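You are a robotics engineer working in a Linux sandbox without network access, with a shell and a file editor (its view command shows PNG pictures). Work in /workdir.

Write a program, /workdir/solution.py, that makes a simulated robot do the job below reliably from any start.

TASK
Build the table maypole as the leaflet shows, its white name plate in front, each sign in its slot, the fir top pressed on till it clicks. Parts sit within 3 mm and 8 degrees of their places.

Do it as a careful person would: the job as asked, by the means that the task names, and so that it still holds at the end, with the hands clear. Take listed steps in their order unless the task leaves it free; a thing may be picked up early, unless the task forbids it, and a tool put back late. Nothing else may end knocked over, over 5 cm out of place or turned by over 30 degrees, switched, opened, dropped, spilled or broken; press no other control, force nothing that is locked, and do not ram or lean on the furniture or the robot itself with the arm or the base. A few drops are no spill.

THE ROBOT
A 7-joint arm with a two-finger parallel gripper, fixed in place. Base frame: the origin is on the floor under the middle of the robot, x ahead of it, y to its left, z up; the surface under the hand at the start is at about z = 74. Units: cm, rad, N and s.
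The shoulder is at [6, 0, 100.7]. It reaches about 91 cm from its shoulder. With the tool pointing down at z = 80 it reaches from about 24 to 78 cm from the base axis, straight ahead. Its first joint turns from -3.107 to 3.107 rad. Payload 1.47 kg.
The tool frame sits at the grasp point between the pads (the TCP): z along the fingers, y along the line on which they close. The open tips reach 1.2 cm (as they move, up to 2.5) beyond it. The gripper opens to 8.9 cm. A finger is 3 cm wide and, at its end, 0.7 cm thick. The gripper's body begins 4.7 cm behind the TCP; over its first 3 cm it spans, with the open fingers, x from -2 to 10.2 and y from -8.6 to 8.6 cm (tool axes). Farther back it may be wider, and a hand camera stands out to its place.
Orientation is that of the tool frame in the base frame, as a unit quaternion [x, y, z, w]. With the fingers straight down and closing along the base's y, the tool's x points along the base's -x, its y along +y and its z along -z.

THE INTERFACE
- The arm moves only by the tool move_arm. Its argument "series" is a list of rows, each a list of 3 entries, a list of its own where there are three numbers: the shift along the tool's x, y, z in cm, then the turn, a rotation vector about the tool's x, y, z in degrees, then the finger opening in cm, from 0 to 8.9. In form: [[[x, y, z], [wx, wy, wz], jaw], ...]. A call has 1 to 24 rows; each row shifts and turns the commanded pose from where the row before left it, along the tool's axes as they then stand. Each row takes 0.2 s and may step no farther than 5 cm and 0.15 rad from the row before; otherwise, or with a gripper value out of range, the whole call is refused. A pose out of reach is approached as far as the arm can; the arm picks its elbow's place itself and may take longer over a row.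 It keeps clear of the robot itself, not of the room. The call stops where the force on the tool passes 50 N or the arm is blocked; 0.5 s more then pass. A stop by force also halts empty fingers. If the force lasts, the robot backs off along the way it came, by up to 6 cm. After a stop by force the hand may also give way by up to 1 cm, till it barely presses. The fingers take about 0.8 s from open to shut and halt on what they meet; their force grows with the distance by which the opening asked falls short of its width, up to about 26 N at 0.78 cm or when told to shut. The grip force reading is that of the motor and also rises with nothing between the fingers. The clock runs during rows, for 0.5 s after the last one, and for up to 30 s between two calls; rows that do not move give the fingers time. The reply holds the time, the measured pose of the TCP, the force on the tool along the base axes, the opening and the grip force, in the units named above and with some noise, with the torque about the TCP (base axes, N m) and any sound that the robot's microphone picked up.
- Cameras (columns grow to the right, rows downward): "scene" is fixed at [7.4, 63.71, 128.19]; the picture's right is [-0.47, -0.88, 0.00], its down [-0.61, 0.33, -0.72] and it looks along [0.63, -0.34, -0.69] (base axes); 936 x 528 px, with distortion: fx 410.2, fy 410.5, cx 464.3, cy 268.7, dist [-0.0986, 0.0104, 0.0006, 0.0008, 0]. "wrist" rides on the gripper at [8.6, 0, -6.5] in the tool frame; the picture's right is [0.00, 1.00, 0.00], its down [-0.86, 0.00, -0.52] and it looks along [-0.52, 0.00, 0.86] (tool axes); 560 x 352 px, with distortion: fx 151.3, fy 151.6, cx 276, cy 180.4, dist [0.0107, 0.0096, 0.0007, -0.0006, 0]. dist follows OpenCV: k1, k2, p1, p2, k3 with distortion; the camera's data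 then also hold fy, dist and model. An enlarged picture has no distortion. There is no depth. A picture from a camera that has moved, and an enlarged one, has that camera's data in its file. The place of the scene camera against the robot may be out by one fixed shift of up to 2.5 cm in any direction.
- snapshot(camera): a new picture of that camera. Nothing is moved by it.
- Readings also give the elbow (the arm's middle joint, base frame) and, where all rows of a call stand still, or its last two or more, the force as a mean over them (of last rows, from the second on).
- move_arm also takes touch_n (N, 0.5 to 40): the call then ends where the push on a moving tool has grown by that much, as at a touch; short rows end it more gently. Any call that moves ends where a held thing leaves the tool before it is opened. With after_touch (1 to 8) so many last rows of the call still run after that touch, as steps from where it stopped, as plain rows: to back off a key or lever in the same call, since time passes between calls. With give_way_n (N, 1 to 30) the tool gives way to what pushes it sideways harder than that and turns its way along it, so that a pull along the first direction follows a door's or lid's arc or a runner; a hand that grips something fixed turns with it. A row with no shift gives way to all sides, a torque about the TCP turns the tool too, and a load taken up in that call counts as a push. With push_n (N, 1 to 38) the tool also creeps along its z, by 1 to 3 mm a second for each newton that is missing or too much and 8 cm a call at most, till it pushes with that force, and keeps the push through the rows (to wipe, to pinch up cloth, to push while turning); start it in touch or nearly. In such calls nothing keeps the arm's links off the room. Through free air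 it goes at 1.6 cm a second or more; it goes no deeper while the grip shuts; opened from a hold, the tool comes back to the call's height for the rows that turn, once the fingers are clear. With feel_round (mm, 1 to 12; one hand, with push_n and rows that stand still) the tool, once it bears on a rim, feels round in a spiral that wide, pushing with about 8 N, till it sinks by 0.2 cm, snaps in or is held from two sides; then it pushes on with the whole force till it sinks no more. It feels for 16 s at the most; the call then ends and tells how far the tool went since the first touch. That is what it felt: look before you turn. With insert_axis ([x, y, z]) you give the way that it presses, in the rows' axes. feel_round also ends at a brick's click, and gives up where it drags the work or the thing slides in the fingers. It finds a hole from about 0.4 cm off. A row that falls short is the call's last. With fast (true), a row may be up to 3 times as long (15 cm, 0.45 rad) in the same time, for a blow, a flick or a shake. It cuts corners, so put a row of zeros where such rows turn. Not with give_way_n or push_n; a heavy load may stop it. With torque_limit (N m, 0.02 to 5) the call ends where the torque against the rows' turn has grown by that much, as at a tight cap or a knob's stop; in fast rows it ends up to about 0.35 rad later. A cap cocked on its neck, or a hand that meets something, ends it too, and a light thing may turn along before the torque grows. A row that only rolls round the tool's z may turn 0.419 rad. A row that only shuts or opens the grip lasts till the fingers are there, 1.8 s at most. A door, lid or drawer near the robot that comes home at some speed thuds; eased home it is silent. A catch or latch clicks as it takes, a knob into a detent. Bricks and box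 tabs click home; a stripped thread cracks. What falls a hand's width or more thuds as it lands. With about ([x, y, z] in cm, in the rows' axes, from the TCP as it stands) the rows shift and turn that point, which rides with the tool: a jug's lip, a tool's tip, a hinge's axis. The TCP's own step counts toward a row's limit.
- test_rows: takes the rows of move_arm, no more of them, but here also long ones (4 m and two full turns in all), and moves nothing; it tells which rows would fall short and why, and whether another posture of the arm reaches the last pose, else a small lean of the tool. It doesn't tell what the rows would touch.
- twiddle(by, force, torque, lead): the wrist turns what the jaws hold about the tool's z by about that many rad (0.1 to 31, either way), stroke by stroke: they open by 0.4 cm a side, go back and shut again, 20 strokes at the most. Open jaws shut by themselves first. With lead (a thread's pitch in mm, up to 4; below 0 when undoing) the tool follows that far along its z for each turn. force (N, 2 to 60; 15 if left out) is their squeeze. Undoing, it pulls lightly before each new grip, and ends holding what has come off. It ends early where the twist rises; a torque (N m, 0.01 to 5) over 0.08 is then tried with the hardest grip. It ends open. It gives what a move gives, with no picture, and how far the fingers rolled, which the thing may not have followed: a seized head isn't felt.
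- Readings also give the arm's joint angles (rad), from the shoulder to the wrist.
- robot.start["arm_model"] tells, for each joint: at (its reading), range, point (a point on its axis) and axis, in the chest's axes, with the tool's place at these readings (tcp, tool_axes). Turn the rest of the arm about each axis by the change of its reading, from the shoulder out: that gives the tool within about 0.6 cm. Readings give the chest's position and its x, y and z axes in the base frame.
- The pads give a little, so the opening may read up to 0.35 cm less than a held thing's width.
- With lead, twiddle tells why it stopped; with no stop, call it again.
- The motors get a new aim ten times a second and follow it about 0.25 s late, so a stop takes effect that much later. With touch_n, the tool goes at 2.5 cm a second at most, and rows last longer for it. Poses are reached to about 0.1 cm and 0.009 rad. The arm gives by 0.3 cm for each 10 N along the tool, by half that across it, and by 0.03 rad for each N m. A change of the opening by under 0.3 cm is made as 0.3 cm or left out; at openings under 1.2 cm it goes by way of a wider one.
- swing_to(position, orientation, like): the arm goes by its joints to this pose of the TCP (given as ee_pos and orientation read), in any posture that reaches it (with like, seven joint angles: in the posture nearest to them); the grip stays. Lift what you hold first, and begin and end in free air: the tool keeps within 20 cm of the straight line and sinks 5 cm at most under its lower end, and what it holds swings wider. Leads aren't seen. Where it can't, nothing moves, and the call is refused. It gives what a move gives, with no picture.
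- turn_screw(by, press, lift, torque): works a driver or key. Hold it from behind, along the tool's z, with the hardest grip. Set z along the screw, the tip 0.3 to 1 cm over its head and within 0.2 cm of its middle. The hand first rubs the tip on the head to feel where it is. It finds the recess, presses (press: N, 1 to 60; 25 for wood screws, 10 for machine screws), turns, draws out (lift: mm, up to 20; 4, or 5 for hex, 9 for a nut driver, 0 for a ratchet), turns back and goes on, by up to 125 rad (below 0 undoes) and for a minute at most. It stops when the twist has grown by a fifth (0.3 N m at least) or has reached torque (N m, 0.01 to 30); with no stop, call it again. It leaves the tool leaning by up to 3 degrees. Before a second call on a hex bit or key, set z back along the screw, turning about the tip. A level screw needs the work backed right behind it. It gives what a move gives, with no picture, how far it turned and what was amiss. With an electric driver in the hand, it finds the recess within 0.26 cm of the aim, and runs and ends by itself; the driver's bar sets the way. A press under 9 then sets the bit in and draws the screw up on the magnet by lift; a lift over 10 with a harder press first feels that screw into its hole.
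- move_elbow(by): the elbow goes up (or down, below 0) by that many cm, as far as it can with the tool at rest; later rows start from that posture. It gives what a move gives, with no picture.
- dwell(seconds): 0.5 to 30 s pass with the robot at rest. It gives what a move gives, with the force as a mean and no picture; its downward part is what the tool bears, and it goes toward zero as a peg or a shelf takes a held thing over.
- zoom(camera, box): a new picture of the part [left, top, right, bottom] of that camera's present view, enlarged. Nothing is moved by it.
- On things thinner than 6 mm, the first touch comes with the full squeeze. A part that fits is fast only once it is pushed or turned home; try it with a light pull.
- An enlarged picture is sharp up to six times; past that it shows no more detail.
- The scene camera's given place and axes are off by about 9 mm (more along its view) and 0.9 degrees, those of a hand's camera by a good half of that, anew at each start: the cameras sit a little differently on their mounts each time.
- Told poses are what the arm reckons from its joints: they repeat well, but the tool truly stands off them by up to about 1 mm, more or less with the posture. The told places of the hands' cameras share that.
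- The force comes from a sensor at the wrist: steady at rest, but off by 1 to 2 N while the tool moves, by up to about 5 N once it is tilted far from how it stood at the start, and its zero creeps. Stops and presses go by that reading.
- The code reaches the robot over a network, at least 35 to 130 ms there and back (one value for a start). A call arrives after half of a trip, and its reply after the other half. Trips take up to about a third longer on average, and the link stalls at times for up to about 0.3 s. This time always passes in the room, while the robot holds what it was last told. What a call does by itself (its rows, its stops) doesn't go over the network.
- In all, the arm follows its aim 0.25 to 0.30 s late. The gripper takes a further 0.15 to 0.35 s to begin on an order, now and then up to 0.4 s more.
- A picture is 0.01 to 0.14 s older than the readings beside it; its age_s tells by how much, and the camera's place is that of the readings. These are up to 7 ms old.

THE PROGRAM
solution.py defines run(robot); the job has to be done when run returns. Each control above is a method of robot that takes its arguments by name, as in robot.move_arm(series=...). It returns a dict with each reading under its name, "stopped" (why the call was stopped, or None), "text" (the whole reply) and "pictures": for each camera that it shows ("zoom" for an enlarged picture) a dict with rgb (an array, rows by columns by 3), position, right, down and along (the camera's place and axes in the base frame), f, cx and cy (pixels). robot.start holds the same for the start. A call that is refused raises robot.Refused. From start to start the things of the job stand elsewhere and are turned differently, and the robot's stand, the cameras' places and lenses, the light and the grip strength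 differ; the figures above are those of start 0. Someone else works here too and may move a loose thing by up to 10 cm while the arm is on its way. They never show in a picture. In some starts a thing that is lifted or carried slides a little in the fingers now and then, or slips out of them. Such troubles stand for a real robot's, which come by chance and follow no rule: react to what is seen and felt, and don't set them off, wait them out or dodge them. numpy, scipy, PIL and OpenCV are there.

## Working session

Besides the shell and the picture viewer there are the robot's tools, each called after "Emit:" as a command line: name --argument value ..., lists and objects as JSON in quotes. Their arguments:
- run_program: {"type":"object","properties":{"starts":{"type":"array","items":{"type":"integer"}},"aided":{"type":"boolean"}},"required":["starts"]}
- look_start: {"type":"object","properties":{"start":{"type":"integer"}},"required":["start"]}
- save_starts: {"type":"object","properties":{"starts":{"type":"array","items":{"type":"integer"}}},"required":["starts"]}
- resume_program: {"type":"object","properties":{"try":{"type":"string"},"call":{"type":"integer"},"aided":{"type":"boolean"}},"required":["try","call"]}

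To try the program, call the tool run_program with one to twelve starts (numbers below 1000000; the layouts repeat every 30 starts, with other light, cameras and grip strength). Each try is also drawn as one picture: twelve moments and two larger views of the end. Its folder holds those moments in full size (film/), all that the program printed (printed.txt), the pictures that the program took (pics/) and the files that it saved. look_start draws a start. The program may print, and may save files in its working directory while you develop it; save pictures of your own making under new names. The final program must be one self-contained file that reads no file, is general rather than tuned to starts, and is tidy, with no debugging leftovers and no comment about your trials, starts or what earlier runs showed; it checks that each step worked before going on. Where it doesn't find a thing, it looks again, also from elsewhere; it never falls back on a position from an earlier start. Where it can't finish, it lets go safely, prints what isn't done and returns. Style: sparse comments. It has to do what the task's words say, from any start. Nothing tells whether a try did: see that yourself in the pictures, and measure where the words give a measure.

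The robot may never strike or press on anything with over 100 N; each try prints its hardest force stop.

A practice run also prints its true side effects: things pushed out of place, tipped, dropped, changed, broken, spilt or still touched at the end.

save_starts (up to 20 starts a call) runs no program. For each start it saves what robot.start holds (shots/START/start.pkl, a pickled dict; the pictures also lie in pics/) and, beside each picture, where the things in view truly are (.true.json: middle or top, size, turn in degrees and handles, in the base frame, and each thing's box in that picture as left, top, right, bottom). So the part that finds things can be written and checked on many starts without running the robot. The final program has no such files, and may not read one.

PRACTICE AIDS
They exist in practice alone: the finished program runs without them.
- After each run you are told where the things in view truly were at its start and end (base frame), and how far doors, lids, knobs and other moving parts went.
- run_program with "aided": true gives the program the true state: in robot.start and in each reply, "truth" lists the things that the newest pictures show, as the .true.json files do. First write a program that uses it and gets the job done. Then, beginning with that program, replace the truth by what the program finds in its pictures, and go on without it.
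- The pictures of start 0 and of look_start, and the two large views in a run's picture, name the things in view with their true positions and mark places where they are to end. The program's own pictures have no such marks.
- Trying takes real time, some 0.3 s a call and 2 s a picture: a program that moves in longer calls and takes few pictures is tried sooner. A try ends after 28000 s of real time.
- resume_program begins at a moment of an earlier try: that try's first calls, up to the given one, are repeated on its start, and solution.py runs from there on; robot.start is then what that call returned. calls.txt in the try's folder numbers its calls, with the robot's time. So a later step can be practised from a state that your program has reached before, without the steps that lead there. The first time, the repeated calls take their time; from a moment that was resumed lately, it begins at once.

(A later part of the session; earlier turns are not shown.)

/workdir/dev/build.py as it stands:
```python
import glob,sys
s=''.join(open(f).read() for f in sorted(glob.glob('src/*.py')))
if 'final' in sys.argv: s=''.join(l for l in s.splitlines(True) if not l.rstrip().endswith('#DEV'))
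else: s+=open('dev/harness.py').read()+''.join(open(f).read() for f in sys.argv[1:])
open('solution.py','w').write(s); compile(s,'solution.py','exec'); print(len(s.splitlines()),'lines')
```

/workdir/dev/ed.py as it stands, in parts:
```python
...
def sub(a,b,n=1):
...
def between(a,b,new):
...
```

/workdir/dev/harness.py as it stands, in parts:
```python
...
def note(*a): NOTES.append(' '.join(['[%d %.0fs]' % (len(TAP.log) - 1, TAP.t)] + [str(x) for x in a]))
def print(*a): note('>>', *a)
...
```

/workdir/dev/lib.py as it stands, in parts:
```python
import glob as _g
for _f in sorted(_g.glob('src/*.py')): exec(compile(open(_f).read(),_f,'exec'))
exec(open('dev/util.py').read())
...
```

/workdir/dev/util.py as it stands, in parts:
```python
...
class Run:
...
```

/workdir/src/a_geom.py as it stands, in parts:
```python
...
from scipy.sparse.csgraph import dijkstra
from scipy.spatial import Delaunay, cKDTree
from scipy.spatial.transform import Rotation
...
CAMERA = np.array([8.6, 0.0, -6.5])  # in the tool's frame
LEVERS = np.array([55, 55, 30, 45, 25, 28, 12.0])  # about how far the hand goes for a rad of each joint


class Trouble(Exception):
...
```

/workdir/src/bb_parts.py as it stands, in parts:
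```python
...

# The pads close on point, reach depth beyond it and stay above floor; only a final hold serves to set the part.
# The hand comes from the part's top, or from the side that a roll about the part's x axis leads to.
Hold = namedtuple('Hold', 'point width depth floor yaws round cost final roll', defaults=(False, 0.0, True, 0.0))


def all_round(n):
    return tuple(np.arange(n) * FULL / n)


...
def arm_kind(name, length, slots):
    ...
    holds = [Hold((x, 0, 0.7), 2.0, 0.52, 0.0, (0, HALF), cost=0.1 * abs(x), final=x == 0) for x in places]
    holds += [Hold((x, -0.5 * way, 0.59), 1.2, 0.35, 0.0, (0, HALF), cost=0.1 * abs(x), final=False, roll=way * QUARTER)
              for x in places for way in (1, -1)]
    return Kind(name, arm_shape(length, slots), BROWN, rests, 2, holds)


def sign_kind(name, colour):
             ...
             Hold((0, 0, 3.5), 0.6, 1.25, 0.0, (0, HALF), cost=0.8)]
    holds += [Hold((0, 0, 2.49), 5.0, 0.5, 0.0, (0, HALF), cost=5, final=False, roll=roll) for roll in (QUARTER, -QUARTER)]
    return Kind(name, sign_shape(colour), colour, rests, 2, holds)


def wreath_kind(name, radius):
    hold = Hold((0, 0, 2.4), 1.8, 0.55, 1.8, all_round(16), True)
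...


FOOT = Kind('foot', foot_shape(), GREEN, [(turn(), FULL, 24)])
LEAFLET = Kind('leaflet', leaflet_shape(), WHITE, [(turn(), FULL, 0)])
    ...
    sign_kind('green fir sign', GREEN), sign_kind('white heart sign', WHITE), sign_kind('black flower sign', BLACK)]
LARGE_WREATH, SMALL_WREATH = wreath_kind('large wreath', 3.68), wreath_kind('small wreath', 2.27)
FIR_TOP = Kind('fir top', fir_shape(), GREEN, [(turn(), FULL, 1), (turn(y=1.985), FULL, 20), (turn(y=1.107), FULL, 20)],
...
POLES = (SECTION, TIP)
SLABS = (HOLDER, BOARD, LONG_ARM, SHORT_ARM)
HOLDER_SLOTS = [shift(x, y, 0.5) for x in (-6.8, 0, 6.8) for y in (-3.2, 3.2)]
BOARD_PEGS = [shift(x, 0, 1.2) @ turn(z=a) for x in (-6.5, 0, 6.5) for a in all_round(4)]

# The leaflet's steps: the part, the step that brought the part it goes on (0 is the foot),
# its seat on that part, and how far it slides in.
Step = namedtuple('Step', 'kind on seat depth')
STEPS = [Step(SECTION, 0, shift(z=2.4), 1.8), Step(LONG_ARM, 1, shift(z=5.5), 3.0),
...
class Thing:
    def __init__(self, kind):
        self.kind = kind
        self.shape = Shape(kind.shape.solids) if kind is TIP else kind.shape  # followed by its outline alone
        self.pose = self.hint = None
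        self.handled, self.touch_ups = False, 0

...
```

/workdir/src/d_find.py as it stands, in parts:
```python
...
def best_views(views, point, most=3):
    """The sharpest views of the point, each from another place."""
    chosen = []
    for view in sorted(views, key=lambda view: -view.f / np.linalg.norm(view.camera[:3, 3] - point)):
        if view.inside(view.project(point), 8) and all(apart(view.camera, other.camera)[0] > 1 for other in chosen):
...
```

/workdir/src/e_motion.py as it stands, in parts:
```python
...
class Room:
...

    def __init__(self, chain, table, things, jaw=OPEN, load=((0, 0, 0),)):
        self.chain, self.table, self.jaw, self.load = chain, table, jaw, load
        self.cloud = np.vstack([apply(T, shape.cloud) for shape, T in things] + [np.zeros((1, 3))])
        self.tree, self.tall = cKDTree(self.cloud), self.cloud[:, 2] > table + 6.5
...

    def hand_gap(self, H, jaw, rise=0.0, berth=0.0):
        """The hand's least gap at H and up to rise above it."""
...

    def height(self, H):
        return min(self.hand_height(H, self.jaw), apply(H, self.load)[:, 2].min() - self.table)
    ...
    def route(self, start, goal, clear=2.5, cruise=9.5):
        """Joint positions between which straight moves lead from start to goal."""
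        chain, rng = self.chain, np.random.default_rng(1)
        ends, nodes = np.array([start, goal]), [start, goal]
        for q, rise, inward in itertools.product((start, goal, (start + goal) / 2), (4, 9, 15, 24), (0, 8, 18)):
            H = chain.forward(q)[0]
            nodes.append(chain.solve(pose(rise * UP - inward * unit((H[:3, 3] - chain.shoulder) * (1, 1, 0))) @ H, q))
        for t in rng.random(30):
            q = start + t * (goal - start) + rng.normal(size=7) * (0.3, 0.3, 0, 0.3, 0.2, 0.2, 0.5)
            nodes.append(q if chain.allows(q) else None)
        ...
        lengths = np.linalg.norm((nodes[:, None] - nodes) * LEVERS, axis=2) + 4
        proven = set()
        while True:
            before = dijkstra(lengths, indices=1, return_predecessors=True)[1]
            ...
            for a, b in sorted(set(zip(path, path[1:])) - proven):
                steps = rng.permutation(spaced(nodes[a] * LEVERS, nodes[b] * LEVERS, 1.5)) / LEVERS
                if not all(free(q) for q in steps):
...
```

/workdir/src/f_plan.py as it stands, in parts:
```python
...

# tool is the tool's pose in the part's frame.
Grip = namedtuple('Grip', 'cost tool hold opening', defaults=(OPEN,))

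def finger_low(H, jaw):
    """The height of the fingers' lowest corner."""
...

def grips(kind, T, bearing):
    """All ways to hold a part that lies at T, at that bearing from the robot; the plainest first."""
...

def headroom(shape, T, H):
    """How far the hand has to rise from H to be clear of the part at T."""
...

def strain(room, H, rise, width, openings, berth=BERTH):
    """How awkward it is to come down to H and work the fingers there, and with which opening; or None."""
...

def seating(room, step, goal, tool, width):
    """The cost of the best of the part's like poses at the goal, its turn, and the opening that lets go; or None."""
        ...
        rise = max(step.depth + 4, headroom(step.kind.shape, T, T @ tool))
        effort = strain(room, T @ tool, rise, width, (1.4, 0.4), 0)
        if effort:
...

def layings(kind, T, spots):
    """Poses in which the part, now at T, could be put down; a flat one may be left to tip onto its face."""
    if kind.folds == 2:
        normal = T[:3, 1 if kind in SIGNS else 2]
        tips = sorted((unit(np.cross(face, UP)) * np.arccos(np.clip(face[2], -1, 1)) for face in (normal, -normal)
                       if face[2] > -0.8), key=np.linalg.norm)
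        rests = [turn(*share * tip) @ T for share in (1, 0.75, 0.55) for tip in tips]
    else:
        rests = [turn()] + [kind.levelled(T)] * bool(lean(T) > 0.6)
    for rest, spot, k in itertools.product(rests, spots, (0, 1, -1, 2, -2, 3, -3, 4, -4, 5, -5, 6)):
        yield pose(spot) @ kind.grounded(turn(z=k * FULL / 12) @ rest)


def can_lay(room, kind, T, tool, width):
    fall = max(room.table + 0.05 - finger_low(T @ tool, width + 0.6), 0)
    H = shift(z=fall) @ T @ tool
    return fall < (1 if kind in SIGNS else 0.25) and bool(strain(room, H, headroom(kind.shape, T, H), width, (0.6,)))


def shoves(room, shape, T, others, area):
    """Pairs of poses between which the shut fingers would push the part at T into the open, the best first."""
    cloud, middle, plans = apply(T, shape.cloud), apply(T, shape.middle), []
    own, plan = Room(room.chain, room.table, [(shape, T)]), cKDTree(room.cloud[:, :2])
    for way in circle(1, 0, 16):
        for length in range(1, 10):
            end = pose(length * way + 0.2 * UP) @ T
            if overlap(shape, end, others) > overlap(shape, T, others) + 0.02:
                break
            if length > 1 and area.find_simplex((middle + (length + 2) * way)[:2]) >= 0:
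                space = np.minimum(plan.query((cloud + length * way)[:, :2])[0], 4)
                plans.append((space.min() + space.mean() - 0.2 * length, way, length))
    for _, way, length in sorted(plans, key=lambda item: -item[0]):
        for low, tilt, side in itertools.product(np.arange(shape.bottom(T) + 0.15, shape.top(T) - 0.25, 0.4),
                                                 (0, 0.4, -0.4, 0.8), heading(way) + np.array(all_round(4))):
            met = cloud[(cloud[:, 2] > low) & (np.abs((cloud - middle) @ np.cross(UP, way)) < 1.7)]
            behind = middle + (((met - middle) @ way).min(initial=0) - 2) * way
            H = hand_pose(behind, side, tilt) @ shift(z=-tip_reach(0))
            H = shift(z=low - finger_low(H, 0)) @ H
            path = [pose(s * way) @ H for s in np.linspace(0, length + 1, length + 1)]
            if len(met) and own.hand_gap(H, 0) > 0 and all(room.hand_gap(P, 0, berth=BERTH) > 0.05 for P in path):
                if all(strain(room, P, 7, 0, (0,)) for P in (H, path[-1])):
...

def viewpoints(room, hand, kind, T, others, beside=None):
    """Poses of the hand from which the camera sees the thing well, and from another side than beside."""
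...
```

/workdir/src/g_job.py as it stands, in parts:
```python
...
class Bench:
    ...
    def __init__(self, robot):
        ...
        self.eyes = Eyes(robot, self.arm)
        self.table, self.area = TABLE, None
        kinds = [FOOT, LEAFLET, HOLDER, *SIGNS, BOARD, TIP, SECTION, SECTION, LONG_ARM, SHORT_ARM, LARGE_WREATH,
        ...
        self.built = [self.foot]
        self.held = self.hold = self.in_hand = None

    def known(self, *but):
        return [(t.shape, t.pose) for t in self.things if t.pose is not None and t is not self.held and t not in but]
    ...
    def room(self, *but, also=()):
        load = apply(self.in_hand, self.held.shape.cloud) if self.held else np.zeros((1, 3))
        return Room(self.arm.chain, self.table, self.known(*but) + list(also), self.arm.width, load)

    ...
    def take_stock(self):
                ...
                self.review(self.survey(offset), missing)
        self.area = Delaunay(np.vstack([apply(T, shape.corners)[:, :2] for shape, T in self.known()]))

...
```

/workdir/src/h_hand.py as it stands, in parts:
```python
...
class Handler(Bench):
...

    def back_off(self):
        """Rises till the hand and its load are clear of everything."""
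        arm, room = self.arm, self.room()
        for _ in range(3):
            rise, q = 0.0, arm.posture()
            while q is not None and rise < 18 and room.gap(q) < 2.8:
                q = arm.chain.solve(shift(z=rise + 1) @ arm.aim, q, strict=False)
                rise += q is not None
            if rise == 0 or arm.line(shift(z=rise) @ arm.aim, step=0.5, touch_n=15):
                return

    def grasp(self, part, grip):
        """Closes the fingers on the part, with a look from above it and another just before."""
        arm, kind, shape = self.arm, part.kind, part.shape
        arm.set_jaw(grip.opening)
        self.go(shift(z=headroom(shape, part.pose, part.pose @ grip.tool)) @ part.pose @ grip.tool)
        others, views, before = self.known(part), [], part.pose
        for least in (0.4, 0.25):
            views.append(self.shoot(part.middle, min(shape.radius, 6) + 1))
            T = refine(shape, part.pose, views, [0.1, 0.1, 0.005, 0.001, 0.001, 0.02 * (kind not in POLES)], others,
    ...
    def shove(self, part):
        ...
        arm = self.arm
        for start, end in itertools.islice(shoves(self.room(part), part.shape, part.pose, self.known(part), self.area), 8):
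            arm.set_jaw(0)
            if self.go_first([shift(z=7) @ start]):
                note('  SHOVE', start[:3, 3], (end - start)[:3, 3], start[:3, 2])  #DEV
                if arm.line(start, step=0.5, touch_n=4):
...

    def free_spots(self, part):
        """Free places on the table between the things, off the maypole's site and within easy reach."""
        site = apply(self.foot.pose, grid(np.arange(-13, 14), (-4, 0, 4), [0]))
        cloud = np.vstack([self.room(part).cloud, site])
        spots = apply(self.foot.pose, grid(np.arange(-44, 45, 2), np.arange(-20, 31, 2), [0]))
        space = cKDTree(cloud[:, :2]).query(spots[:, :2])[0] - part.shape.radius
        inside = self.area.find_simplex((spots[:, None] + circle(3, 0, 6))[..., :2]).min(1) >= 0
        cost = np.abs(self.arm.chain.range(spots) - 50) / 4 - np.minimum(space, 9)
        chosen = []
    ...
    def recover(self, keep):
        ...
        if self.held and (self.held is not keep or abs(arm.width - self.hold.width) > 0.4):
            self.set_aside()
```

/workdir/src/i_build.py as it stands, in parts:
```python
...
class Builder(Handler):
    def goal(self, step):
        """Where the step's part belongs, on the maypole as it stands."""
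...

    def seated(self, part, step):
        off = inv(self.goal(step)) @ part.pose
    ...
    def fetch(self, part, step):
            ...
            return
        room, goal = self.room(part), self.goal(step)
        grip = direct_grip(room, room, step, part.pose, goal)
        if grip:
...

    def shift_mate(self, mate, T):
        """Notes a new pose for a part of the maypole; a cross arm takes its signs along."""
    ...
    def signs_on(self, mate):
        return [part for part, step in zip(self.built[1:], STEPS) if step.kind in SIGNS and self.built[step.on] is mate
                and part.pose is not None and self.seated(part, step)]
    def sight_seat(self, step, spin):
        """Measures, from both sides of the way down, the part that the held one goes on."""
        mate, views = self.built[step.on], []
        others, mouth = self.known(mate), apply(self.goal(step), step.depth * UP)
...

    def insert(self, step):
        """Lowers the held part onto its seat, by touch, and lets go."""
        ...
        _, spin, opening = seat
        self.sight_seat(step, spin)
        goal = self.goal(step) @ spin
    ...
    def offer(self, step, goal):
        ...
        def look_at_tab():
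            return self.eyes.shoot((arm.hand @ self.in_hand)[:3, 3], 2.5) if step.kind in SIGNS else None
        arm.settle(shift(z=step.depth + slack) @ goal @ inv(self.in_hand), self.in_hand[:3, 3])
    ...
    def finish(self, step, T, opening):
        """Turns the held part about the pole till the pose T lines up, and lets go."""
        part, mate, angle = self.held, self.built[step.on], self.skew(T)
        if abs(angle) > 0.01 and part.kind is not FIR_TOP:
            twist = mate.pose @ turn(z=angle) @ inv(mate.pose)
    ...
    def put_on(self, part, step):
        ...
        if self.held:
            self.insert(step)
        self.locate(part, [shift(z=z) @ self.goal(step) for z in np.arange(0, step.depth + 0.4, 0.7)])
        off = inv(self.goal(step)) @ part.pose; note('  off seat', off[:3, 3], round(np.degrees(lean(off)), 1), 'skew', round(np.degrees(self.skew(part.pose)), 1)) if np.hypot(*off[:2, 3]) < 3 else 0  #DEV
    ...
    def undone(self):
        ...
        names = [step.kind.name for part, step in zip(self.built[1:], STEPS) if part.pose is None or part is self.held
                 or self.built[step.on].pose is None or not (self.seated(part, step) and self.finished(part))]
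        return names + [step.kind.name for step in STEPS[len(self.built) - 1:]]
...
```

View /workdir/dev/a.png

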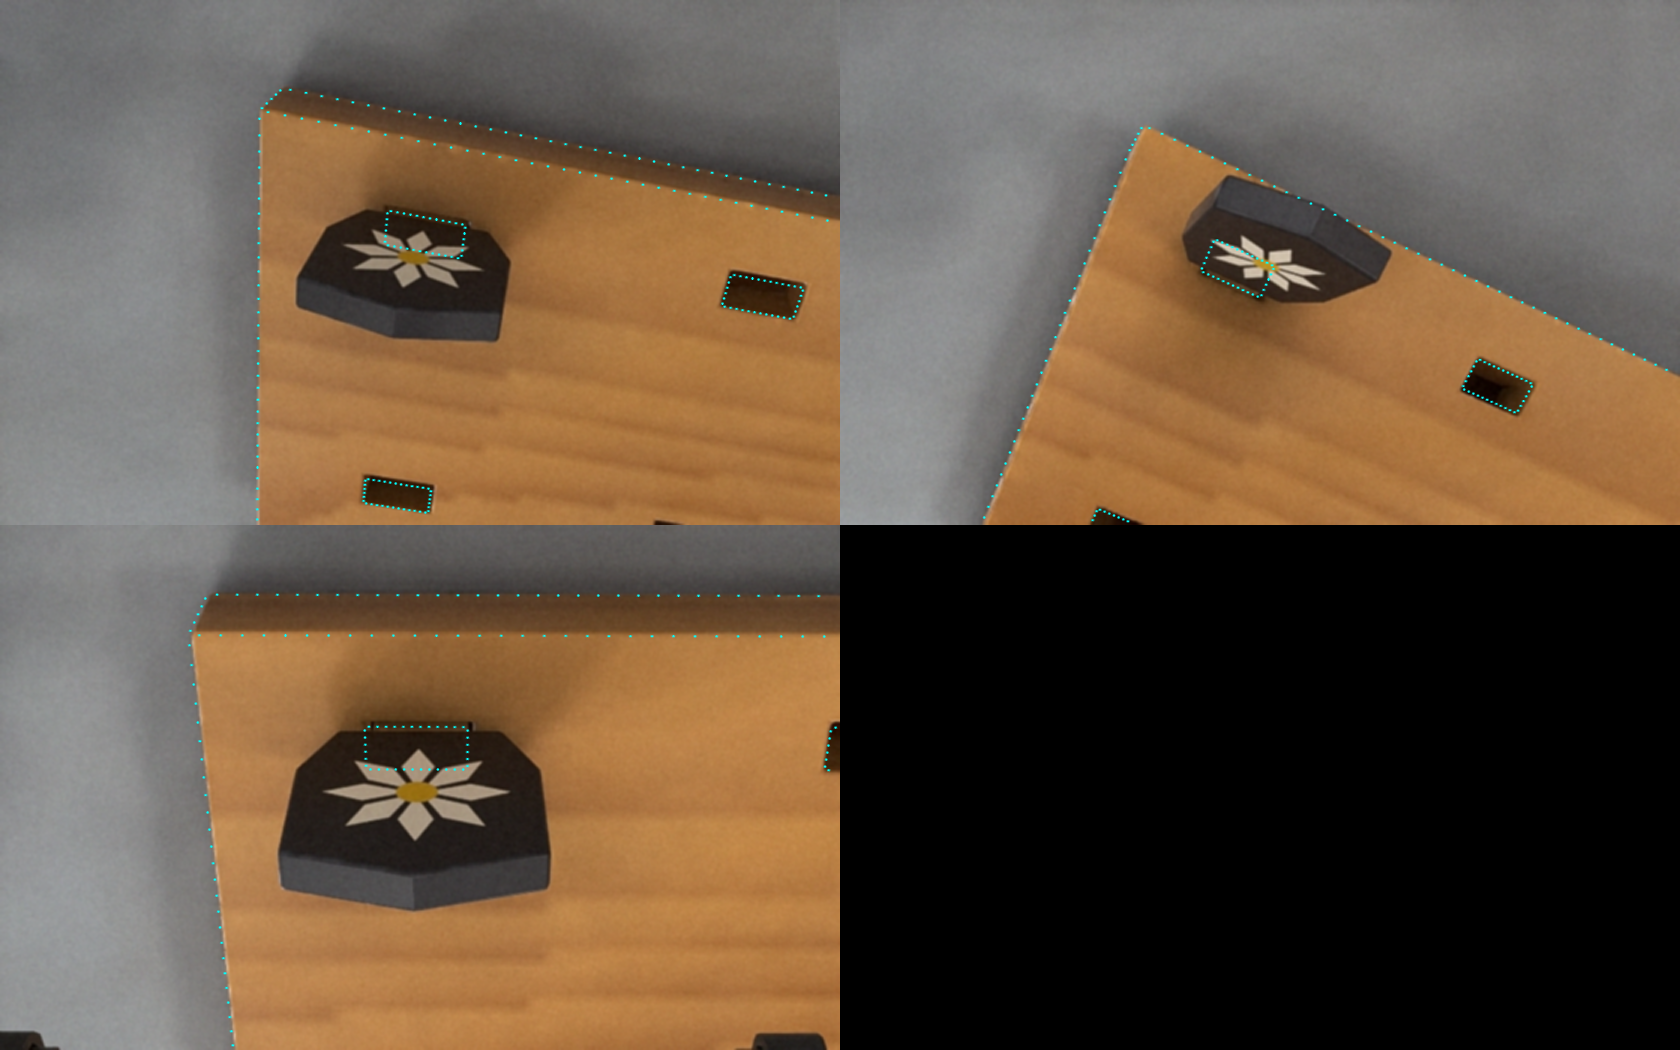

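```bash
cd /workdir && cat dev/ed.py && cp -r src /tmp/src_022 && python3 - <<'E'
exec(open('dev/ed.py').read())
# ---- geometry / parts
sub("from scipy.spatial import Delaunay, cKDTree","from scipy.spatial import ConvexHull, cKDTree")
sub("""LEVERS = np.array([55, 55, 30, 45, 25, 28, 12.0])  # about how far the hand goes for a rad of each joint
""","""LEVERS = np.array([55, 55, 30, 45, 25, 28, 12.0])  # about how far the hand goes for a rad of each joint
DICE = np.random.default_rng(0)  # so that a plan that failed is not simply repeated
""")
between("# The pads close on point","def all_round","""# The pads close on point, reach depth beyond it and stay above floor; only a final hold serves to set the part.
# The hand comes from the part's top, or from where the turn side takes the top.
Hold = namedtuple('Hold', 'point width depth floor yaws round cost final side', defaults=(False, 0.0, True, pose()))


""")
sub("""    holds += [Hold((x, -0.5 * way, 0.59), 1.2, 0.35, 0.0, (0, HALF), cost=0.1 * abs(x), final=False, roll=way * QUARTER)
""","""    holds += [Hold((x, -0.5 * way, 0.59), 1.2, 0.35, 0.0, (0, HALF), False, 0.1 * abs(x), False, turn(x=way * QUARTER))
""")
sub("""    holds += [Hold((0, 0, 2.49), 5.0, 0.5, 0.0, (0, HALF), cost=5, final=False, roll=roll) for roll in (QUARTER, -QUARTER)]
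""","""    holds += [Hold((0, 0, 2.49), 5.0, 0.5, 0.0, (0, HALF), cost=5, final=False, side=turn(x=QUARTER))]
""")
between("def wreath_kind","FOOT = Kind","""def wreath_kind(name, radius, overturned):
    rests = [(turn(), QUARTER, 6), (turn(y=HALF), QUARTER, 6)]
    rests += [(turn(y=overturned) @ turn(z=a), FULL, 12) for a in (0, QUARTER / 2)]
    holds = [Hold((0, 0, 2.4), 1.8, 0.55, 1.8, all_round(16), True),
             Hold((0, 0, 0.4), 1.8, 0.5, 0.0, all_round(8), False, 1.0, False, turn(x=HALF)),
             Hold((0, 0, 0.6), 2 * radius + 1.1, 0.8, 0.0, all_round(8), True, 2.0, False)]
    holds += [Hold(apply(turn(z=a), (0, -radius, 0.6)), 1.1, 0.6, 0.0, (0, HALF), False, 1.0, False,
                   turn(z=a) @ turn(x=QUARTER)) for a in all_round(16)]
    return Kind(name, wreath_shape(radius), GREEN, rests, 4, [hold for hold in holds if hold.width < OPEN - 1])


""")
sub("LARGE_WREATH, SMALL_WREATH = wreath_kind('large wreath', 3.68), wreath_kind('small wreath', 2.27)",
    "LARGE_WREATH, SMALL_WREATH = WREATHS = wreath_kind('large wreath', 3.68, 2.63), wreath_kind('small wreath', 2.27, 2.34)")
sub("""BOARD_PEGS = [shift(x, 0, 1.2) @ turn(z=a) for x in (-6.5, 0, 6.5) for a in all_round(4)]
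""","""BOARD_PEGS = [shift(x, 0, 1.2) @ turn(z=a) for x in (-6.5, 0, 6.5) for a in all_round(4)]
# Once found, the tip is followed without its stripes and the holder with its slots.
FOLLOWED_AS = {TIP: Shape(TIP.shape.solids),
               HOLDER: Shape(HOLDER.shape.solids, [rim(apply(T, rectangle(1.6, 0.8, 1.1))) for T in HOLDER_SLOTS])}
""")
sub("        self.shape = Shape(kind.shape.solids) if kind is TIP else kind.shape  # followed by its outline alone\n","        self.shape = FOLLOWED_AS.get(kind, kind.shape)\n")
sub("""# The leaflet's steps: the part, the step that brought the part it goes on (0 is the foot),
# its seat""","""# The leaflet's steps: the part, the step that brought the part it goes on (0 is the foot, None the sign holder),
# its seat""")
# ---- room
sub("""    def __init__(self, chain, table, things, jaw=OPEN, load=((0, 0, 0),)):
        self.chain, self.table, self.jaw, self.load = chain, table, jaw, load
""","""    def __init__(self, chain, table, things, bounds=None, jaw=OPEN, load=((0, 0, 0),)):
        self.chain, self.table, self.bounds, self.jaw, self.load = chain, table, bounds, jaw, load
""")
between("    def hand_gap(","    def height(self, H)","""    def hand_gap(self, H, jaw, out=0 * UP, berth=0.0):
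        \"\"\"The hand's least gap at H and on its way out from there.\"\"\"
        middles, halves = hand_boxes(jaw)
        low, high = (middles - halves).min(0) - 4, (middles + halves).max(0) + 4
        p, way, length = apply(inv(H), self.cloud), out @ H[:3, :3], np.linalg.norm(out)
        near = np.all((p > np.minimum(low, low + way)) & (p < np.maximum(high, high + way)), axis=1)
        p, spare, gap, way = p[near], berth * self.tall[near], 4.0, unit(way)
        for s in np.arange(0, length + 0.2, 0.4):
            gaps = (np.abs(p[:, None] - s * way - middles) - halves).max(2).min(1) - spare
            gap = gaps.min(initial=gap)
            if gap < 0:
                break
            p, spare = p[gaps < gap + length - s], spare[gaps < gap + length - s]
        return gap

    def roofs(self, points, out):
        \"\"\"Whether something overhead would be hit by the points on that way out.\"\"\"
        over = self.cloud[self.tall & (self.cloud[:, 2] > points[:, 2].max())]
        over = over[np.linalg.norm(over - points.mean(0), axis=1) < 22]
        shadows = [p[:, :2] - p[:, 2:] * out[:2] / out[2] for p in (over, points)]
        return cKDTree(shadows[0]).query(shadows[1])[0].min() < BERTH

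    def beyond(self, points):
        \"\"\"How far the points lie outside the part of the table that the things stood on.\"\"\"
        return (points[..., :2] @ self.bounds[:, :2].T + self.bounds[:, 2]).max(-1)

""")
sub("        chain, rng = self.chain, np.random.default_rng(1)\n        ends, nodes = np.array([start, goal]), [start, goal]\n","        chain, ends, nodes = self.chain, np.array([start, goal]), [start, goal]\n")
sub("(4, 9, 15, 24), (0, 8, 18)):","(4, 9, 15, 24), (-9, 0, 8, 18)):")
sub("for t in rng.random(30):","for t in DICE.random(30):")
sub("+ rng.normal(size=7)","+ DICE.normal(size=7)")
sub("steps = rng.permutation(","steps = DICE.permutation(")
sub("""        proven = set()
""","""        if len(self.load) > 1:  # it is better carried over the table than over its edge
            lengths += 4 * np.maximum(self.beyond(np.array([chain.forward(q)[0][:3, 3] for q in nodes])) + 6, 0)
        proven = set()
""")
# ---- grips
between("# tool is the tool's pose in the part's frame.","def finger_low","""# tool is the tool's pose in the part's frame; out leads to where the hand comes from.
Grip = namedtuple('Grip', 'cost tool hold opening out', defaults=(OPEN, UP))


""")
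between("def grips(","def headroom","""def grips(kind, T, bearing, final):
    \"\"\"The ways to hold a part that lies at T, at that bearing from the robot; the plainest first.\"\"\"
    found, upright = [], lean(T) < 0.35
    tilts = np.radians(np.arange(-105, 106, 7.5) if final else np.arange(-180, 180, 7.5))
    for hold in (hold for hold in kind.holds if hold.final or not final):
        yaws = np.array(hold.yaws)
        if hold.round:
            yaws = bearing - heading(T[:3, 0]) + yaws if abs(T[2, 2]) > 0.94 else heading(T[2]) + np.array([0, HALF])
        floor = max(kind.shape.bottom(T) + 0.12, T[2, 3] + hold.floor if upright else 0)
        for yaw, tilt in itertools.product(yaws, tilts):
            H = T @ pose(hold.point) @ hold.side @ hand_pose(0, yaw, tilt)
            if H[2, 2] < -0.4:
                H = H @ shift(np.clip(1.6 * H[2, 0], -0.8, 0.8), 0, hold.depth - tip_reach(hold.width))
                lift = max(0, floor - finger_low(H, hold.width))
                cost = (2 if final else 0.5) * abs(tilt) + np.arccos(min(-H[2, 2], 1)) + hold.cost
                if lift * abs(H[2, 1]) < 0.35:
                    found.append(Grip(cost, inv(T) @ shift(z=lift) @ H, hold))
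    return sorted(found, key=lambda grip: grip.cost)


""")
between("def strain(","def seating","""def ways_out(H, rise):
    \"\"\"Straight up from H, or else back along the fingers.\"\"\"
    return [rise * UP] + [-1.5 * rise * H[:3, 2]] * bool(H[2, 2] > -0.9)


def strain(room, H, out, width, openings, berth=BERTH):
    \"\"\"How awkward it is to come to H and work the fingers there, and with which opening; or None.\"\"\"
    q = room.chain.solve(H) if room.hand_height(H, width) > -0.15 and room.hand_gap(H, width) > 0 else None
    if q is None or room.chain.solve(pose(out) @ H, q) is None or room.link_gap(H, room.chain.forward(q)[1]) < 0:
        return None
    best, stretch = None, 2 * max(0.9 - q[3], 0) + 4 * max(0.35 - q[5], 0)
    for k, spare in enumerate(openings):
        opening = min(width + spare, OPEN)
        gap = room.hand_gap(H, opening, out, berth)
        cost = 0.4 * k + 1.5 * max(0.7 - gap, 0) + 0.05 * q[6] ** 2 + 0.1 * q[4] ** 2 + stretch
        if gap > 0.05 and finger_low(H, opening) > room.table and (best is None or cost < best[0]):
            best = cost, opening
        if best and gap > 0.7:
            break
    return best


def picks(room, kind, T, final):
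    \"\"\"The grips that the arm can take on a part at T; a scant one will do if it is not the final one.\"\"\"
    own, height = Room(room.chain, room.table, [(kind.shape, T)]), kind.shape.bottom(T) - room.table
    cloud, socketed = apply(T, kind.shape.cloud), height > 3 or lean(T) < 0.35 and kind in (*SIGNS, TIP)

    def variants(grip):
        for short, aside in [(0, 0)] if final else itertools.product((0, 0.4, 0.8), (0, 0.7, -0.7)):
            tool, width = grip.tool @ shift(aside, 0, -short), grip.hold.width
            (x, _, z), H = apply(inv(tool), grip.hold.point), T @ tool
            if abs(x) < 1.45 - abs(aside) / 2 and z < tip_reach(width) - 0.1 and own.hand_gap(H, width + 0.8) > 0:
                for k, out in enumerate(ways_out(H, headroom(kind.shape, T, H))[:1 if socketed else 2]):
                    effort = strain(room, H, out, width, (2.4, 1.4, 0.8), BERTH * (height < 6))
                    if effort and (height > 6 or not room.roofs(cloud, out)):
                        yield Grip(grip.cost + effort[0] + 2 * abs(aside) + 3 * short + k, tool, grip.hold, effort[1], out)
    for grip in grips(kind, T, room.chain.bearing(T[:3, 3]), final):
        yield from itertools.islice(variants(grip), 1)


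""")
sub("effort = strain(room, T @ tool, rise, width, (1.4, 0.4), 0)","effort = strain(room, T @ tool, rise * UP, width, (1.4, 0.4), 0)")
between("def layings(","def viewpoints","""def layings(kind, T, spots):
    \"\"\"Poses in which the part, now at T, could be put down; a flat one may be left to tip the rest of the way.\"\"\"
    if kind.folds == 2:
        normal = T[:3, 1 if kind in SIGNS else 2]
        tips = sorted((unit(np.cross(face, UP)) * np.arccos(np.clip(face[2], -1, 1)) for face in (normal, -normal)
                       if face[2] > -0.8), key=np.linalg.norm)
        rests = [turn(*share * tip) @ T for share in (1, 0.75, 0.55) for tip in tips if share == 1 or tip @ tip > 0.1]
    else:
        tilted = [turn(y=a) @ turn(z=b) for a in (0.45, 0.8) for b in all_round(8)] * (kind in WREATHS)
        rests = [turn()] + (tilted + [kind.levelled(T)]) * bool(lean(T) > 0.6)
    for rest, spot, k in itertools.product(rests, spots, (0, 1, -1, 2, -2, 3, -3, 4, -4, 5, -5, 6)):
        yield pose(spot) @ kind.grounded(turn(z=k * FULL / 12) @ rest)


def can_lay(room, kind, T, tool, width):
    if T[2, :3] @ tool[:3, 2] > -0.25:
        return False
    fall = max(room.table + 0.05 - finger_low(T @ tool, width + 0.6), 0)
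    H = shift(z=fall) @ T @ tool
    return fall < (1 if kind in SIGNS else 0.25) and strain(room, H, headroom(kind.shape, T, H) * UP, width, (0.6,))


def shoves(room, shape, T, others):
    \"\"\"Poses between which the shut fingers would push the part at T into the open, with the way out.\"\"\"
    cloud, middle, plans = apply(T, shape.cloud), apply(T, shape.middle), []
    own = Room(room.chain, room.table, [(shape, T)])
    plan, tall = cKDTree(room.cloud[:, :2]), cKDTree(room.cloud[room.tall, :2])
    for way in apply(turn(z=DICE.random()), circle(1, 0, 16)):
        for length in range(1, 10):
            end = middle + length * way
            if overlap(shape, pose(length * way + 0.2 * UP) @ T, others) > overlap(shape, T, others) + 0.02:
                break
            if length > 1 and room.beyond(end) < max(room.beyond(middle), -2):
                space = np.minimum(plan.query((cloud + length * way)[:, :2])[0], 4)
                ease = 0.5 * min(tall.query(end[:2])[0], 8) - 0.5 * max(abs(room.chain.range(end) - 48), 14)
                plans.append((space.min() + space.mean() + ease - 0.2 * length + DICE.random(), way, length))
    for _, way, length in sorted(plans, key=lambda item: -item[0]):
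        for low, tilt, side in itertools.product(np.arange(shape.bottom(T) + 0.15, shape.top(T) - 0.25, 0.4),
                                                 (0, 0.4, -0.4, 0.8), heading(way) + DICE.permutation(all_round(4))):
            met = cloud[(cloud[:, 2] > low) & (np.abs((cloud - middle) @ np.cross(UP, way)) < 1.7)]
            behind = middle + (((met - middle) @ way).min(initial=0) - 2) * way
            H = hand_pose(behind, side, tilt) @ shift(z=-tip_reach(0))
            H = shift(z=low - finger_low(H, 0)) @ H
            H = pose(np.clip(own.hand_gap(H, 0) - 0.25, 0, 1) * way) @ H
            path = [pose(s * way) @ H for s in np.linspace(0, length + 0.3, length + 1)]
            if len(met) and own.hand_gap(H, 0) > 0 and all(room.hand_gap(P, 0, berth=BERTH) > 0.05 for P in path):
                for out in ways_out(H, 7):
                    if own.hand_gap(H, 0, out) > 0 and all(strain(room, P, out, 0, (0,)) for P in (H, path[-1])):
                        yield H, path[-1], out


""")
# ---- bench
sub("self.table, self.area = TABLE, None","self.table, self.bounds = TABLE, None")
sub("self.known(*but) + list(also), self.arm.width, load)","self.known(*but) + list(also), self.bounds, self.arm.width, load)")
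sub("self.area = Delaunay(np.vstack([apply(T, shape.corners)[:, :2] for shape, T in self.known()]))","self.bounds = ConvexHull(np.vstack([apply(T, shape.corners)[:, :2] for shape, T in self.known()])).equations")
sub("""        self.held = self.hold = self.in_hand = None
""","""        self.held = self.hold = self.in_hand = None
        self.way_out = UP
""")
between("    def back_off(","        others, views, before = self.known(part)","""    def back_off(self):
        \"\"\"Goes out the way it came in, till the hand and its load are clear of everything.\"\"\"
        arm, room, way = self.arm, self.room(), self.way_out
        self.way_out = UP
        for _ in range(3):
            length, q = 0.0, arm.posture()
            while q is not None and length < (18 if way[2] > 0.95 else 9) and room.gap(q) < 2.8:
                q = arm.chain.solve(pose((length + 1) * way) @ arm.aim, q, strict=False)
                length += q is not None
            if length == 0 or arm.line(pose(length * way) @ arm.aim, step=0.5, touch_n=15):
                return

    def grasp(self, part, grip):
        \"\"\"Closes the fingers on the part, with a look from above it and another just before.\"\"\"
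        arm, kind, shape = self.arm, part.kind, part.shape
        arm.set_jaw(grip.opening)
        self.go(pose(grip.out) @ part.pose @ grip.tool)
        self.way_out = unit(grip.out)
""")
sub("""        for start, end in itertools.islice(shoves(self.room(part), part.shape, part.pose, self.known(part), self.area), 8):
            arm.set_jaw(0)
            if self.go_first([shift(z=7) @ start]):
""","""        for start, end, out in itertools.islice(shoves(self.room(part), part.shape, part.pose, self.known(part)), 12):
            arm.set_jaw(0)
            if self.go_first([pose(out) @ start]):
                self.way_out = unit(out)
""")
between("    def free_spots(","        chosen = []\n        for k in np.argsort(cost)","""    def free_spots(self, part):
        \"\"\"Free places on the table between the things, off the maypole's site and within easy reach.\"\"\"
        room, site = self.room(part), apply(self.foot.pose, grid(np.arange(-13, 14), (-4, 0, 4), [0]))
        spots = apply(self.foot.pose, grid(np.arange(-44, 45, 2), np.arange(-20, 31, 2), [0]))
        space = cKDTree(np.vstack([room.cloud, site])[:, :2]).query(spots[:, :2])[0] - part.shape.radius
        inside = room.beyond(spots) < -3
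        cost = np.abs(self.arm.chain.range(spots) - 50) / 4 - np.minimum(space, 9)
""")
# ---- builder
between("    def goal(self, step):","    def seated(","""    def mate(self, step):
        return self.holder if step.on is None else self.built[step.on]

    def goal(self, step):
        \"\"\"Where the step's part belongs, on the maypole as it stands.\"\"\"
        mate = self.mate(step)
        if step.kind in SIGNS:
            return self.facing(mate.pose, HALF) @ step.seat
        T = self.facing(mate.pose @ step.seat, QUARTER)
        play = HALF if mate.kind is TIP else 0.04
        return T @ turn(z=np.clip(self.skew(T), -play, play))

    def seats(self, part, step):
        \"\"\"The step, and for a sign the holder's free slots, in which it can be stood for a new grip.\"\"\"
        if part.kind not in SIGNS or self.holder.pose is None:
            return [step]
        slots, others = [step._replace(on=None, seat=slot) for slot in HOLDER_SLOTS], self.room(part, self.holder).tree
        return [step] + [slot for slot in slots if others.query(apply(self.goal(slot), part.shape.cloud))[0].min() > 0.8]

""")
between("        room, goal = self.room(part), self.goal(step)\n        grip = direct_grip","    def shift_mate","""        room, seats = self.room(part), self.seats(part, step)

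        def grip_from(T, choices=1):
            return next(filter(None, (direct_grip(room, room, seat, T, self.goal(seat), choices) for seat in seats)), None)
        grip = grip_from(part.pose, 16)
        if grip:
            note('  grip', round(grip.cost, 2), grip.hold.width, grip.opening, 'tilt', round(np.degrees(np.arctan2(grip.tool[2, 0], -grip.tool[2, 2]))), 'yaw', round(np.degrees(azimuth(grip.tool)), 1), grip.out)  #DEV
            self.take(part, grip)
        else:
            self.move_over(part, grip_from)

""")
sub("if step.kind in SIGNS and self.built[step.on] is mate","if step.kind in SIGNS and self.mate(step) is mate")
sub("mate, views = self.built[step.on], []","mate, views = self.mate(step), []")
sub("""            self.set_aside()
            self.locate_maypole()
""","""            self.set_aside()
            self.locate(mate) if mate is self.holder else self.locate_maypole()
""")
between("    def insert(self, step):","        self.sight_seat(step, spin)","""    def insert(self, steps):
        \"\"\"Lowers the held part, by touch, onto the first of the seats that its grip allows, and lets go.\"\"\"
        arm, kind = self.arm, self.held.kind
        self.look_in_hand()
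        for step in steps:
            seat = seating(self.room(), step, self.goal(step), inv(self.in_hand), self.hold.width)
            if seat:
                break
        else:
            raise BadGrip('the %s cannot be set in this grip' % kind.name)
        _, spin, opening = seat
        note('  TO HOLDER', step.seat[:3, 3]) if step.on is None else 0  #DEV
""")
sub("return self.eyes.shoot((arm.hand @ self.in_hand)[:3, 3], 2.5) if step.kind in SIGNS else None","return self.mate(step).kind in ARMS and self.eyes.shoot((arm.hand @ self.in_hand)[:3, 3], 2.5)")
sub("part, mate, angle = self.held, self.built[step.on], self.skew(T)\n        if abs(angle) > 0.01 and part.kind is not FIR_TOP:","part, mate, angle = self.held, self.mate(step), self.skew(T)\n        if abs(angle) > 0.01 and part.kind is not FIR_TOP and mate is not self.holder:")
sub("            self.insert(step)\n","            self.insert(self.seats(part, step))\n")
sub("or self.built[step.on].pose is None","or self.mate(step).pose is None")
sub("SLABS = (HOLDER, BOARD, LONG_ARM, SHORT_ARM)","ARMS = (LONG_ARM, SHORT_ARM)\nSLABS = (HOLDER, BOARD, *ARMS)")
E
sed -i 's/b.area=Delaunay(\(.*\))$/b.bounds=ConvexHull(\1).equations; b.way_out=UP/' dev/sim.py; grep -n bounds dev/sim.py; grep -n "built\[step.on\]\|\.area\|roll" src/*.py; python3 dev/build.py
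```

```text
import glob as _gl
def _find(a):
    fs=[f for f in sorted(_gl.glob('/workdir/src/*.py')) if a in open(f).read()]
    assert fs,('not found',a)
    return fs
def sub(a,b,n=1):
    fs=_find(a); assert n==0 or (len(fs)==1 and open(fs[0]).read().count(a)==1),('many',a)
    for f in fs: s=open(f).read(); open(f,'w').write(s.replace(a,b))
def between(a,b,new):
    fs=_find(a); assert len(fs)==1,('many',a); f=fs[0]
    s=open(f).read(); assert s.count(a)==1,('many',a); i=s.index(a); j=s.index(b,i+1) if b else len(s); open(f,'w').write(s[:i]+new+s[j:])
12:    b.bounds=ConvexHull(np.vstack([apply(T,K.shape.corners)[:,:2] for K,T in R.things(k0)])).equations; b.way_out=UP
src/b_shapes.py:33:        normals = unit(np.vstack([np.cross(np.roll(low, -1, 0) - low, high - low), cap, cap]))
src/b_shapes.py:55:        low2, high2, side = np.roll(low, -1, 0), np.roll(high, -1, 0), np.arange(n)
src/b_shapes.py:106:    for a, b in zip(outline, np.roll(outline, -1, 0)):
src/g_job.py:56:        for spot, last in zip(spots, np.roll(spots, 1, axis=0)):
src/g_job.py:96:        for roll, tilt, back in ((0, 0.1, 24), (0, 0.45, 12), (0, -0.3, 12), (1.4, -0.4, 12), (1.7, 0.1, 12),
src/g_job.py:98:            if self.go_first(hand_pose(target, side + roll, share * tilt) @ shift(-5, 0, -back - extra)
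src/i_build.py:24:        return self.holder if step.on is None else self.built[step.on]
2113 lines
```

```bash
cd /workdir && cat > dev/simdrop.py <<'E'
import os; os.environ['OMP_NUM_THREADS']=os.environ['OPENBLAS_NUM_THREADS']='1'
exec(open('dev/sim.py').read())
def note(*a): pass
RUNS=['019_start6','019_start15','019_start17','019_start20','019_start21','019_start23','021_start19','021_start25','021_start28','021_start29']
def settle(b,part,T):
    K=part.kind; T=K.levelled(T); m=apply(T,K.shape.middle); T=pose(b.below(m))@K.grounded(T)
    for t,h in ((b.holder,1.6),(b.board,1.15),(b.foot,2.3)):
        if t.shape.solids[0].distance(apply(inv(t.pose),[b.below(m)+0.3*UP]))[0]<0: T=shift(z=h)@T
    return T
def clash(b,part,T):
    c=apply(T,part.shape.cloud)+0.1*UP
    return any(s.distance(apply(inv(P),c)).min()<0 for s,P in b.known(part))
def case(seed,kinds):
    rng=np.random.default_rng(seed); R=Run(RUNS[seed%len(RUNS)])
    i=rng.choice([k for k,s in enumerate(STEPS) if any(x in s.kind.name for x in kinds)]); step=STEPS[i]
    k=R.calls('STEP [a-z]')[i]; k=next(z for z in R.zooms if z>k); b=builder_at(R,k); b.arm.width=4
    part=b.things[R.state(10**6)['built'][i+1]]
    K=part.kind
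    while 1:
        p=part.middle+rng.random()*(b.goal(step)[:3,3]-part.middle)+rng.normal(size=3)*5
        rests=K.rests
        if K in SIGNS: rest=rng.choice([turn(x=QUARTER),turn(x=-QUARTER)]*3+[turn(y=QUARTER),turn(y=-QUARTER),turn(y=1.15)])
        else: rest=rests[rng.integers(len(rests))] if rng.random()<0.6 else turn()
        T=settle(b,part,pose(p)@turn(z=rng.random()*FULL)@rest)
        if not clash(b,part,T) and apply(inv(b.foot.pose),p)[1]>-13: break
    part.pose=T; return b,part,step
def play(b,part,step):
    log=[]
    def take(p,g): b.held,b.hold,b.in_hand=p,g.hold,inv(g.tool); log.append('take%.1f%s'%(g.hold.width,'/'*bool(unit(g.out)[2]<.99)))
    def lay(T,h=0):
        p=b.held; b.held=None; log.append('lay%.0f'%np.degrees(lean(T))); p.pose=settle(b,p,T)
    def shove(p):
        for s,e,out in shoves(b.room(p),p.shape,p.pose,b.known(p)):
            d=(e-s)[:3,3]; T=pose(d-0.3*unit(d))@p.pose
            for _ in range(12):
                P=settle(b,p,T)
                if not clash(b,p,P): break
                T=pose(0.3*unit(d))@T
            p.pose=P; log.append('shove%.0f'%np.linalg.norm(d)); return
        raise Trouble('no shove')
    b.take,b.lay,b.shove,b.look_in_hand=take,lay,shove,lambda:0
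    for it in range(7):
        try: b.fetch(part,step)
        except Trouble as t: return 'FAIL',log+[str(t)]
        if b.held:
            s=next(s for s in b.seats(part,step) if seating(b.room(),s,b.goal(s),inv(b.in_hand),b.hold.width))
            if s is step: return 'ok',log
            part.pose=b.goal(s); b.held=None; log.append('holder')
    return 'FAIL',log
def one(a):
    t=time.time(); b,part,step=case(*a); T=part.pose; m=part.middle
    res,log=play(b,part,step)
    return '%s %d %s %s r%.0f lean %.0f %s %.0fs'%(res,a[0],part.kind.name,np.round(apply(inv(b.foot.pose),m),1),b.arm.chain.range(m),np.degrees(lean(T)),' '.join(log),time.time()-t)
if __name__=='__main__' and len(sys.argv)>2:
    import multiprocessing as mp
    with mp.Pool(2) as P:
        for s in P.imap(one,[(s,sys.argv[3:]) for s in range(int(sys.argv[1]),int(sys.argv[2]))]): print(s,flush=True)
E
timeout 560 python3 dev/simdrop.py 0 40 sign
```

```text
FAIL 0 black flower sign [10.   0.6  0.3] r51 lean 90 no shove 3s
ok 1 blue stein sign [-1.3  5.   4. ] r53 lean 90 take0.6 1s
ok 2 black flower sign [ 23.5 -13.7   0.3] r37 lean 90 shove9 take3.4 1s
ok 3 red bell sign [18.9 -4.8  1.9] r53 lean 90 take5.0 lay90 take3.4 holder take3.4 2s
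ok 4 red bell sign [13.7  2.9  1.7] r59 lean 66 take0.6/ 1s
ok 5 red bell sign [ 9.  -6.2  1.7] r44 lean 66 take0.6/ 0s
ok 6 blue stein sign [ 8.3 -6.9  0.3] r43 lean 90 take5.0/ lay90 take3.4 1s
ok 7 black flower sign [26.8  9.9  1.7] r54 lean 90 take0.6 0s
ok 8 red bell sign [14.2  2.   1.7] r49 lean 66 take5.0 lay75 take3.4 holder take3.4 2s
ok 9 blue stein sign [34.  12.2  0.4] r64 lean 90 take3.4 lay90 take3.4 holder take0.6 3s
ok 10 red bell sign [12.5 -7.6  3.3] r43 lean 90 take5.0 lay90 take3.4 4s
ok 11 yellow skep sign [12.7 -0.5  0.3] r45 lean 90 shove2 shove6 take3.4/ 5s
ok 12 green fir sign [12.6  6.4  0.3] r56 lean 90 take3.4 holder take0.6 1s
FAIL 13 black flower sign [11.5  2.   0.3] r58 lean 90 shove2 no shove 8s
ok 14 yellow skep sign [14.8 -4.9  1.7] r51 lean 66 take0.6 0s
ok 15 black flower sign [ 4.7 -5.   4. ] r45 lean 90 shove5 take5.0/ lay90 take3.4 10s
ok 16 green fir sign [22.6  5.5  0.3] r56 lean 90 take3.4 holder take0.6 1s
ok 17 red bell sign [29.  -5.5  3.2] r40 lean 90 take0.6 1s
ok 18 black flower sign [18.4 -4.8  0.3] r44 lean 90 take3.4 lay90 take3.4 1s
ok 19 green fir sign [11.1 -3.8  0.3] r41 lean 90 take3.4/ lay90 take3.4 holder take0.6 4s
ok 20 black flower sign [11.2  5.2  0.3] r54 lean 90 take3.4 0s
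FAIL 21 white heart sign [ 0.5 -2.   4. ] r45 lean 90 shove2 shove2 no shove 80s
FAIL 22 red bell sign [4.2 2.9 2.6] r54 lean 90 no shove 7s
ok 23 yellow skep sign [ 9.  -3.3  1.7] r52 lean 90 shove9 take0.6 2s
ok 24 blue stein sign [ 7.9 -6.4  0.3] r49 lean 90 take3.4/ lay90 take3.4 1s
FAIL 25 green fir sign [0.1 3.6 2.6] r54 lean 90 shove8 shove2 no shove 6s
ok 26 black flower sign [3.1 4.6 4. ] r56 lean 66 take5.0 lay81 take3.4 3s
ok 27 yellow skep sign [-3.4  1.4  2.6] r48 lean 90 take3.4/ lay90 take3.4 1s
ok 28 green fir sign [15.7 -4.3  1.7] r43 lean 90 take0.6 0s
ok 29 black flower sign [14.3 -3.6  0.3] r42 lean 90 shove9 take3.4 lay90 take3.4 3s
ok 30 yellow skep sign [  8.3 -13.1   0.3] r41 lean 90 take5.0 lay90 take3.4 1s
ok 31 green fir sign [37.6 -5.3  1.6] r46 lean 66 take0.6 0s
FAIL 32 black flower sign [9.2 3.1 0.3] r53 lean 90 shove2 no shove 10s
ok 33 black flower sign [0.4 8.7 0.3] r63 lean 90 shove3 shove5 take3.4 holder take3.4 8s
ok 34 yellow skep sign [ 0.2 -8.6  1.7] r47 lean 66 take5.0 lay81 take3.4 3s
ok 35 yellow skep sign [4.5 8.  0.3] r58 lean 90 take5.0 lay90 take3.4 1s
ok 36 blue stein sign [15.9 -3.3  0.3] r47 lean 90 shove7 take3.4 1s
ok 37 yellow skep sign [-0.5 -9.9  1.7] r37 lean 90 take0.6 0s
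ok 38 white heart sign [20.   3.2  1.7] r52 lean 90 take0.6 0s
ok 39 black flower sign [14.3 -5.4  0.3] r40 lean 90 shove2 take3.4/ lay90 take3.4 4s
```

```bash
cd /workdir && python3 - <<'E'
exec(open('dev/ed.py').read())
sub("(0, 0.4, -0.4, 0.8), heading(way)","(0, 0.4, -0.45, 0.8, 1.15), heading(way)")
E
cat > /tmp/t.py <<'E'
import sys; A=sys.argv[1:]; sys.argv=sys.argv[:1]
exec(open('dev/simdrop.py').read())
import multiprocessing as mp
with mp.Pool(2) as P:
    for s in P.imap(one,[(int(s),A[0].split(',')) for s in A[1:]]): print(s,flush=True)
E
timeout 280 python3 /tmp/t.py sign 0 13 21 22 25 32; timeout 290 python3 dev/simdrop.py 0 30 wreath
```

```text
FAIL 0 black flower sign [10.   0.6  0.3] r51 lean 90 no shove 4s
ok 13 black flower sign [11.5  2.   0.3] r58 lean 90 shove8 take3.4 lay90 take3.4 holder take3.4 4s
FAIL 21 white heart sign [ 0.5 -2.   4. ] r45 lean 90 shove2 shove2 no shove 89s
FAIL 22 red bell sign [4.2 2.9 2.6] r54 lean 90 shove2 no shove 15s
FAIL 25 green fir sign [0.1 3.6 2.6] r54 lean 90 shove9 shove2 shove2 shove2 shove2 shove2 no shove 25s
FAIL 32 black flower sign [9.2 3.1 0.3] r53 lean 90 shove2 no shove 13s
ok 0 small wreath [32.2 22.3  1.4] r65 lean 0 take1.8 1s
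FAIL 1 large wreath [14.9 12.3  1.6] r57 lean 151 shove2 shove2 shove2 shove2 shove2 shove2 shove2 16s
ok 2 small wreath [40.4  1.3  1.3] r57 lean 0 take1.8 1s
ok 3 small wreath [35.  -0.7  1.4] r64 lean 0 take1.8 1s
ok 4 small wreath [25.1 13.9  1.6] r72 lean 134 take1.1 lay26 take1.8 5s
FAIL 5 small wreath [-0.6  3.4  3.9] r54 lean 134 no shove 110s
ok 6 large wreath [13.1 17.7  1.4] r68 lean 0 take1.8 1s
ok 7 small wreath [9.3 2.8 1.6] r46 lean 134 shove7 take5.6 lay46 take1.8 29s
ok 8 small wreath [ 6.8 12.5  1.4] r58 lean 0 take1.8 1s
ok 9 large wreath [ 9.1 -1.7  1.7] r43 lean 151 shove5 take1.1 lay26 take1.8 38s
ok 10 small wreath [34.2 16.8  1.6] r60 lean 134 take1.1 lay26 take1.8 3s
ok 11 large wreath [18.6 10.9  1.4] r56 lean 0 take1.8 1s
FAIL 12 small wreath [2.7 6.2 3.7] r57 lean 180 shove2 shove2 no shove 178s
ok 13 small wreath [9.1 3.6 1.4] r59 lean 0 take1.8/ 2s
FAIL 14 large wreath [13.8 -9.4  1.7] r46 lean 151 shove3 shove2 shove2 shove2 shove2 shove2 shove2 26s
ok 15 small wreath [9.3 7.8 1.6] r58 lean 134 take1.1 lay46 take1.8 4s
ok 16 small wreath [13.3 -1.6  1.6] r48 lean 134 take1.1/ lay26 take1.8 8s
ok 17 small wreath [35.4 21.3  1.6] r67 lean 134 shove6 shove2 shove2 take5.6 lay46 take1.8 14s
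ok 18 small wreath [10.1  0.3  1.6] r46 lean 134 take1.1/ lay46 take1.8 13s
FAIL 19 small wreath [ 4.9 -0.2  3.7] r45 lean 0 no shove 64s
FAIL 20 small wreath [22.6 21.1  1.4] r66 lean 180 shove3 shove2 shove2 shove2 shove2 shove2 shove2 16s
ok 21 large wreath [-2.5  6.3  3.7] r54 lean 0 take1.8 3s
ok 22 small wreath [35.5  6.3  1.3] r60 lean 0 take1.8 1s
```

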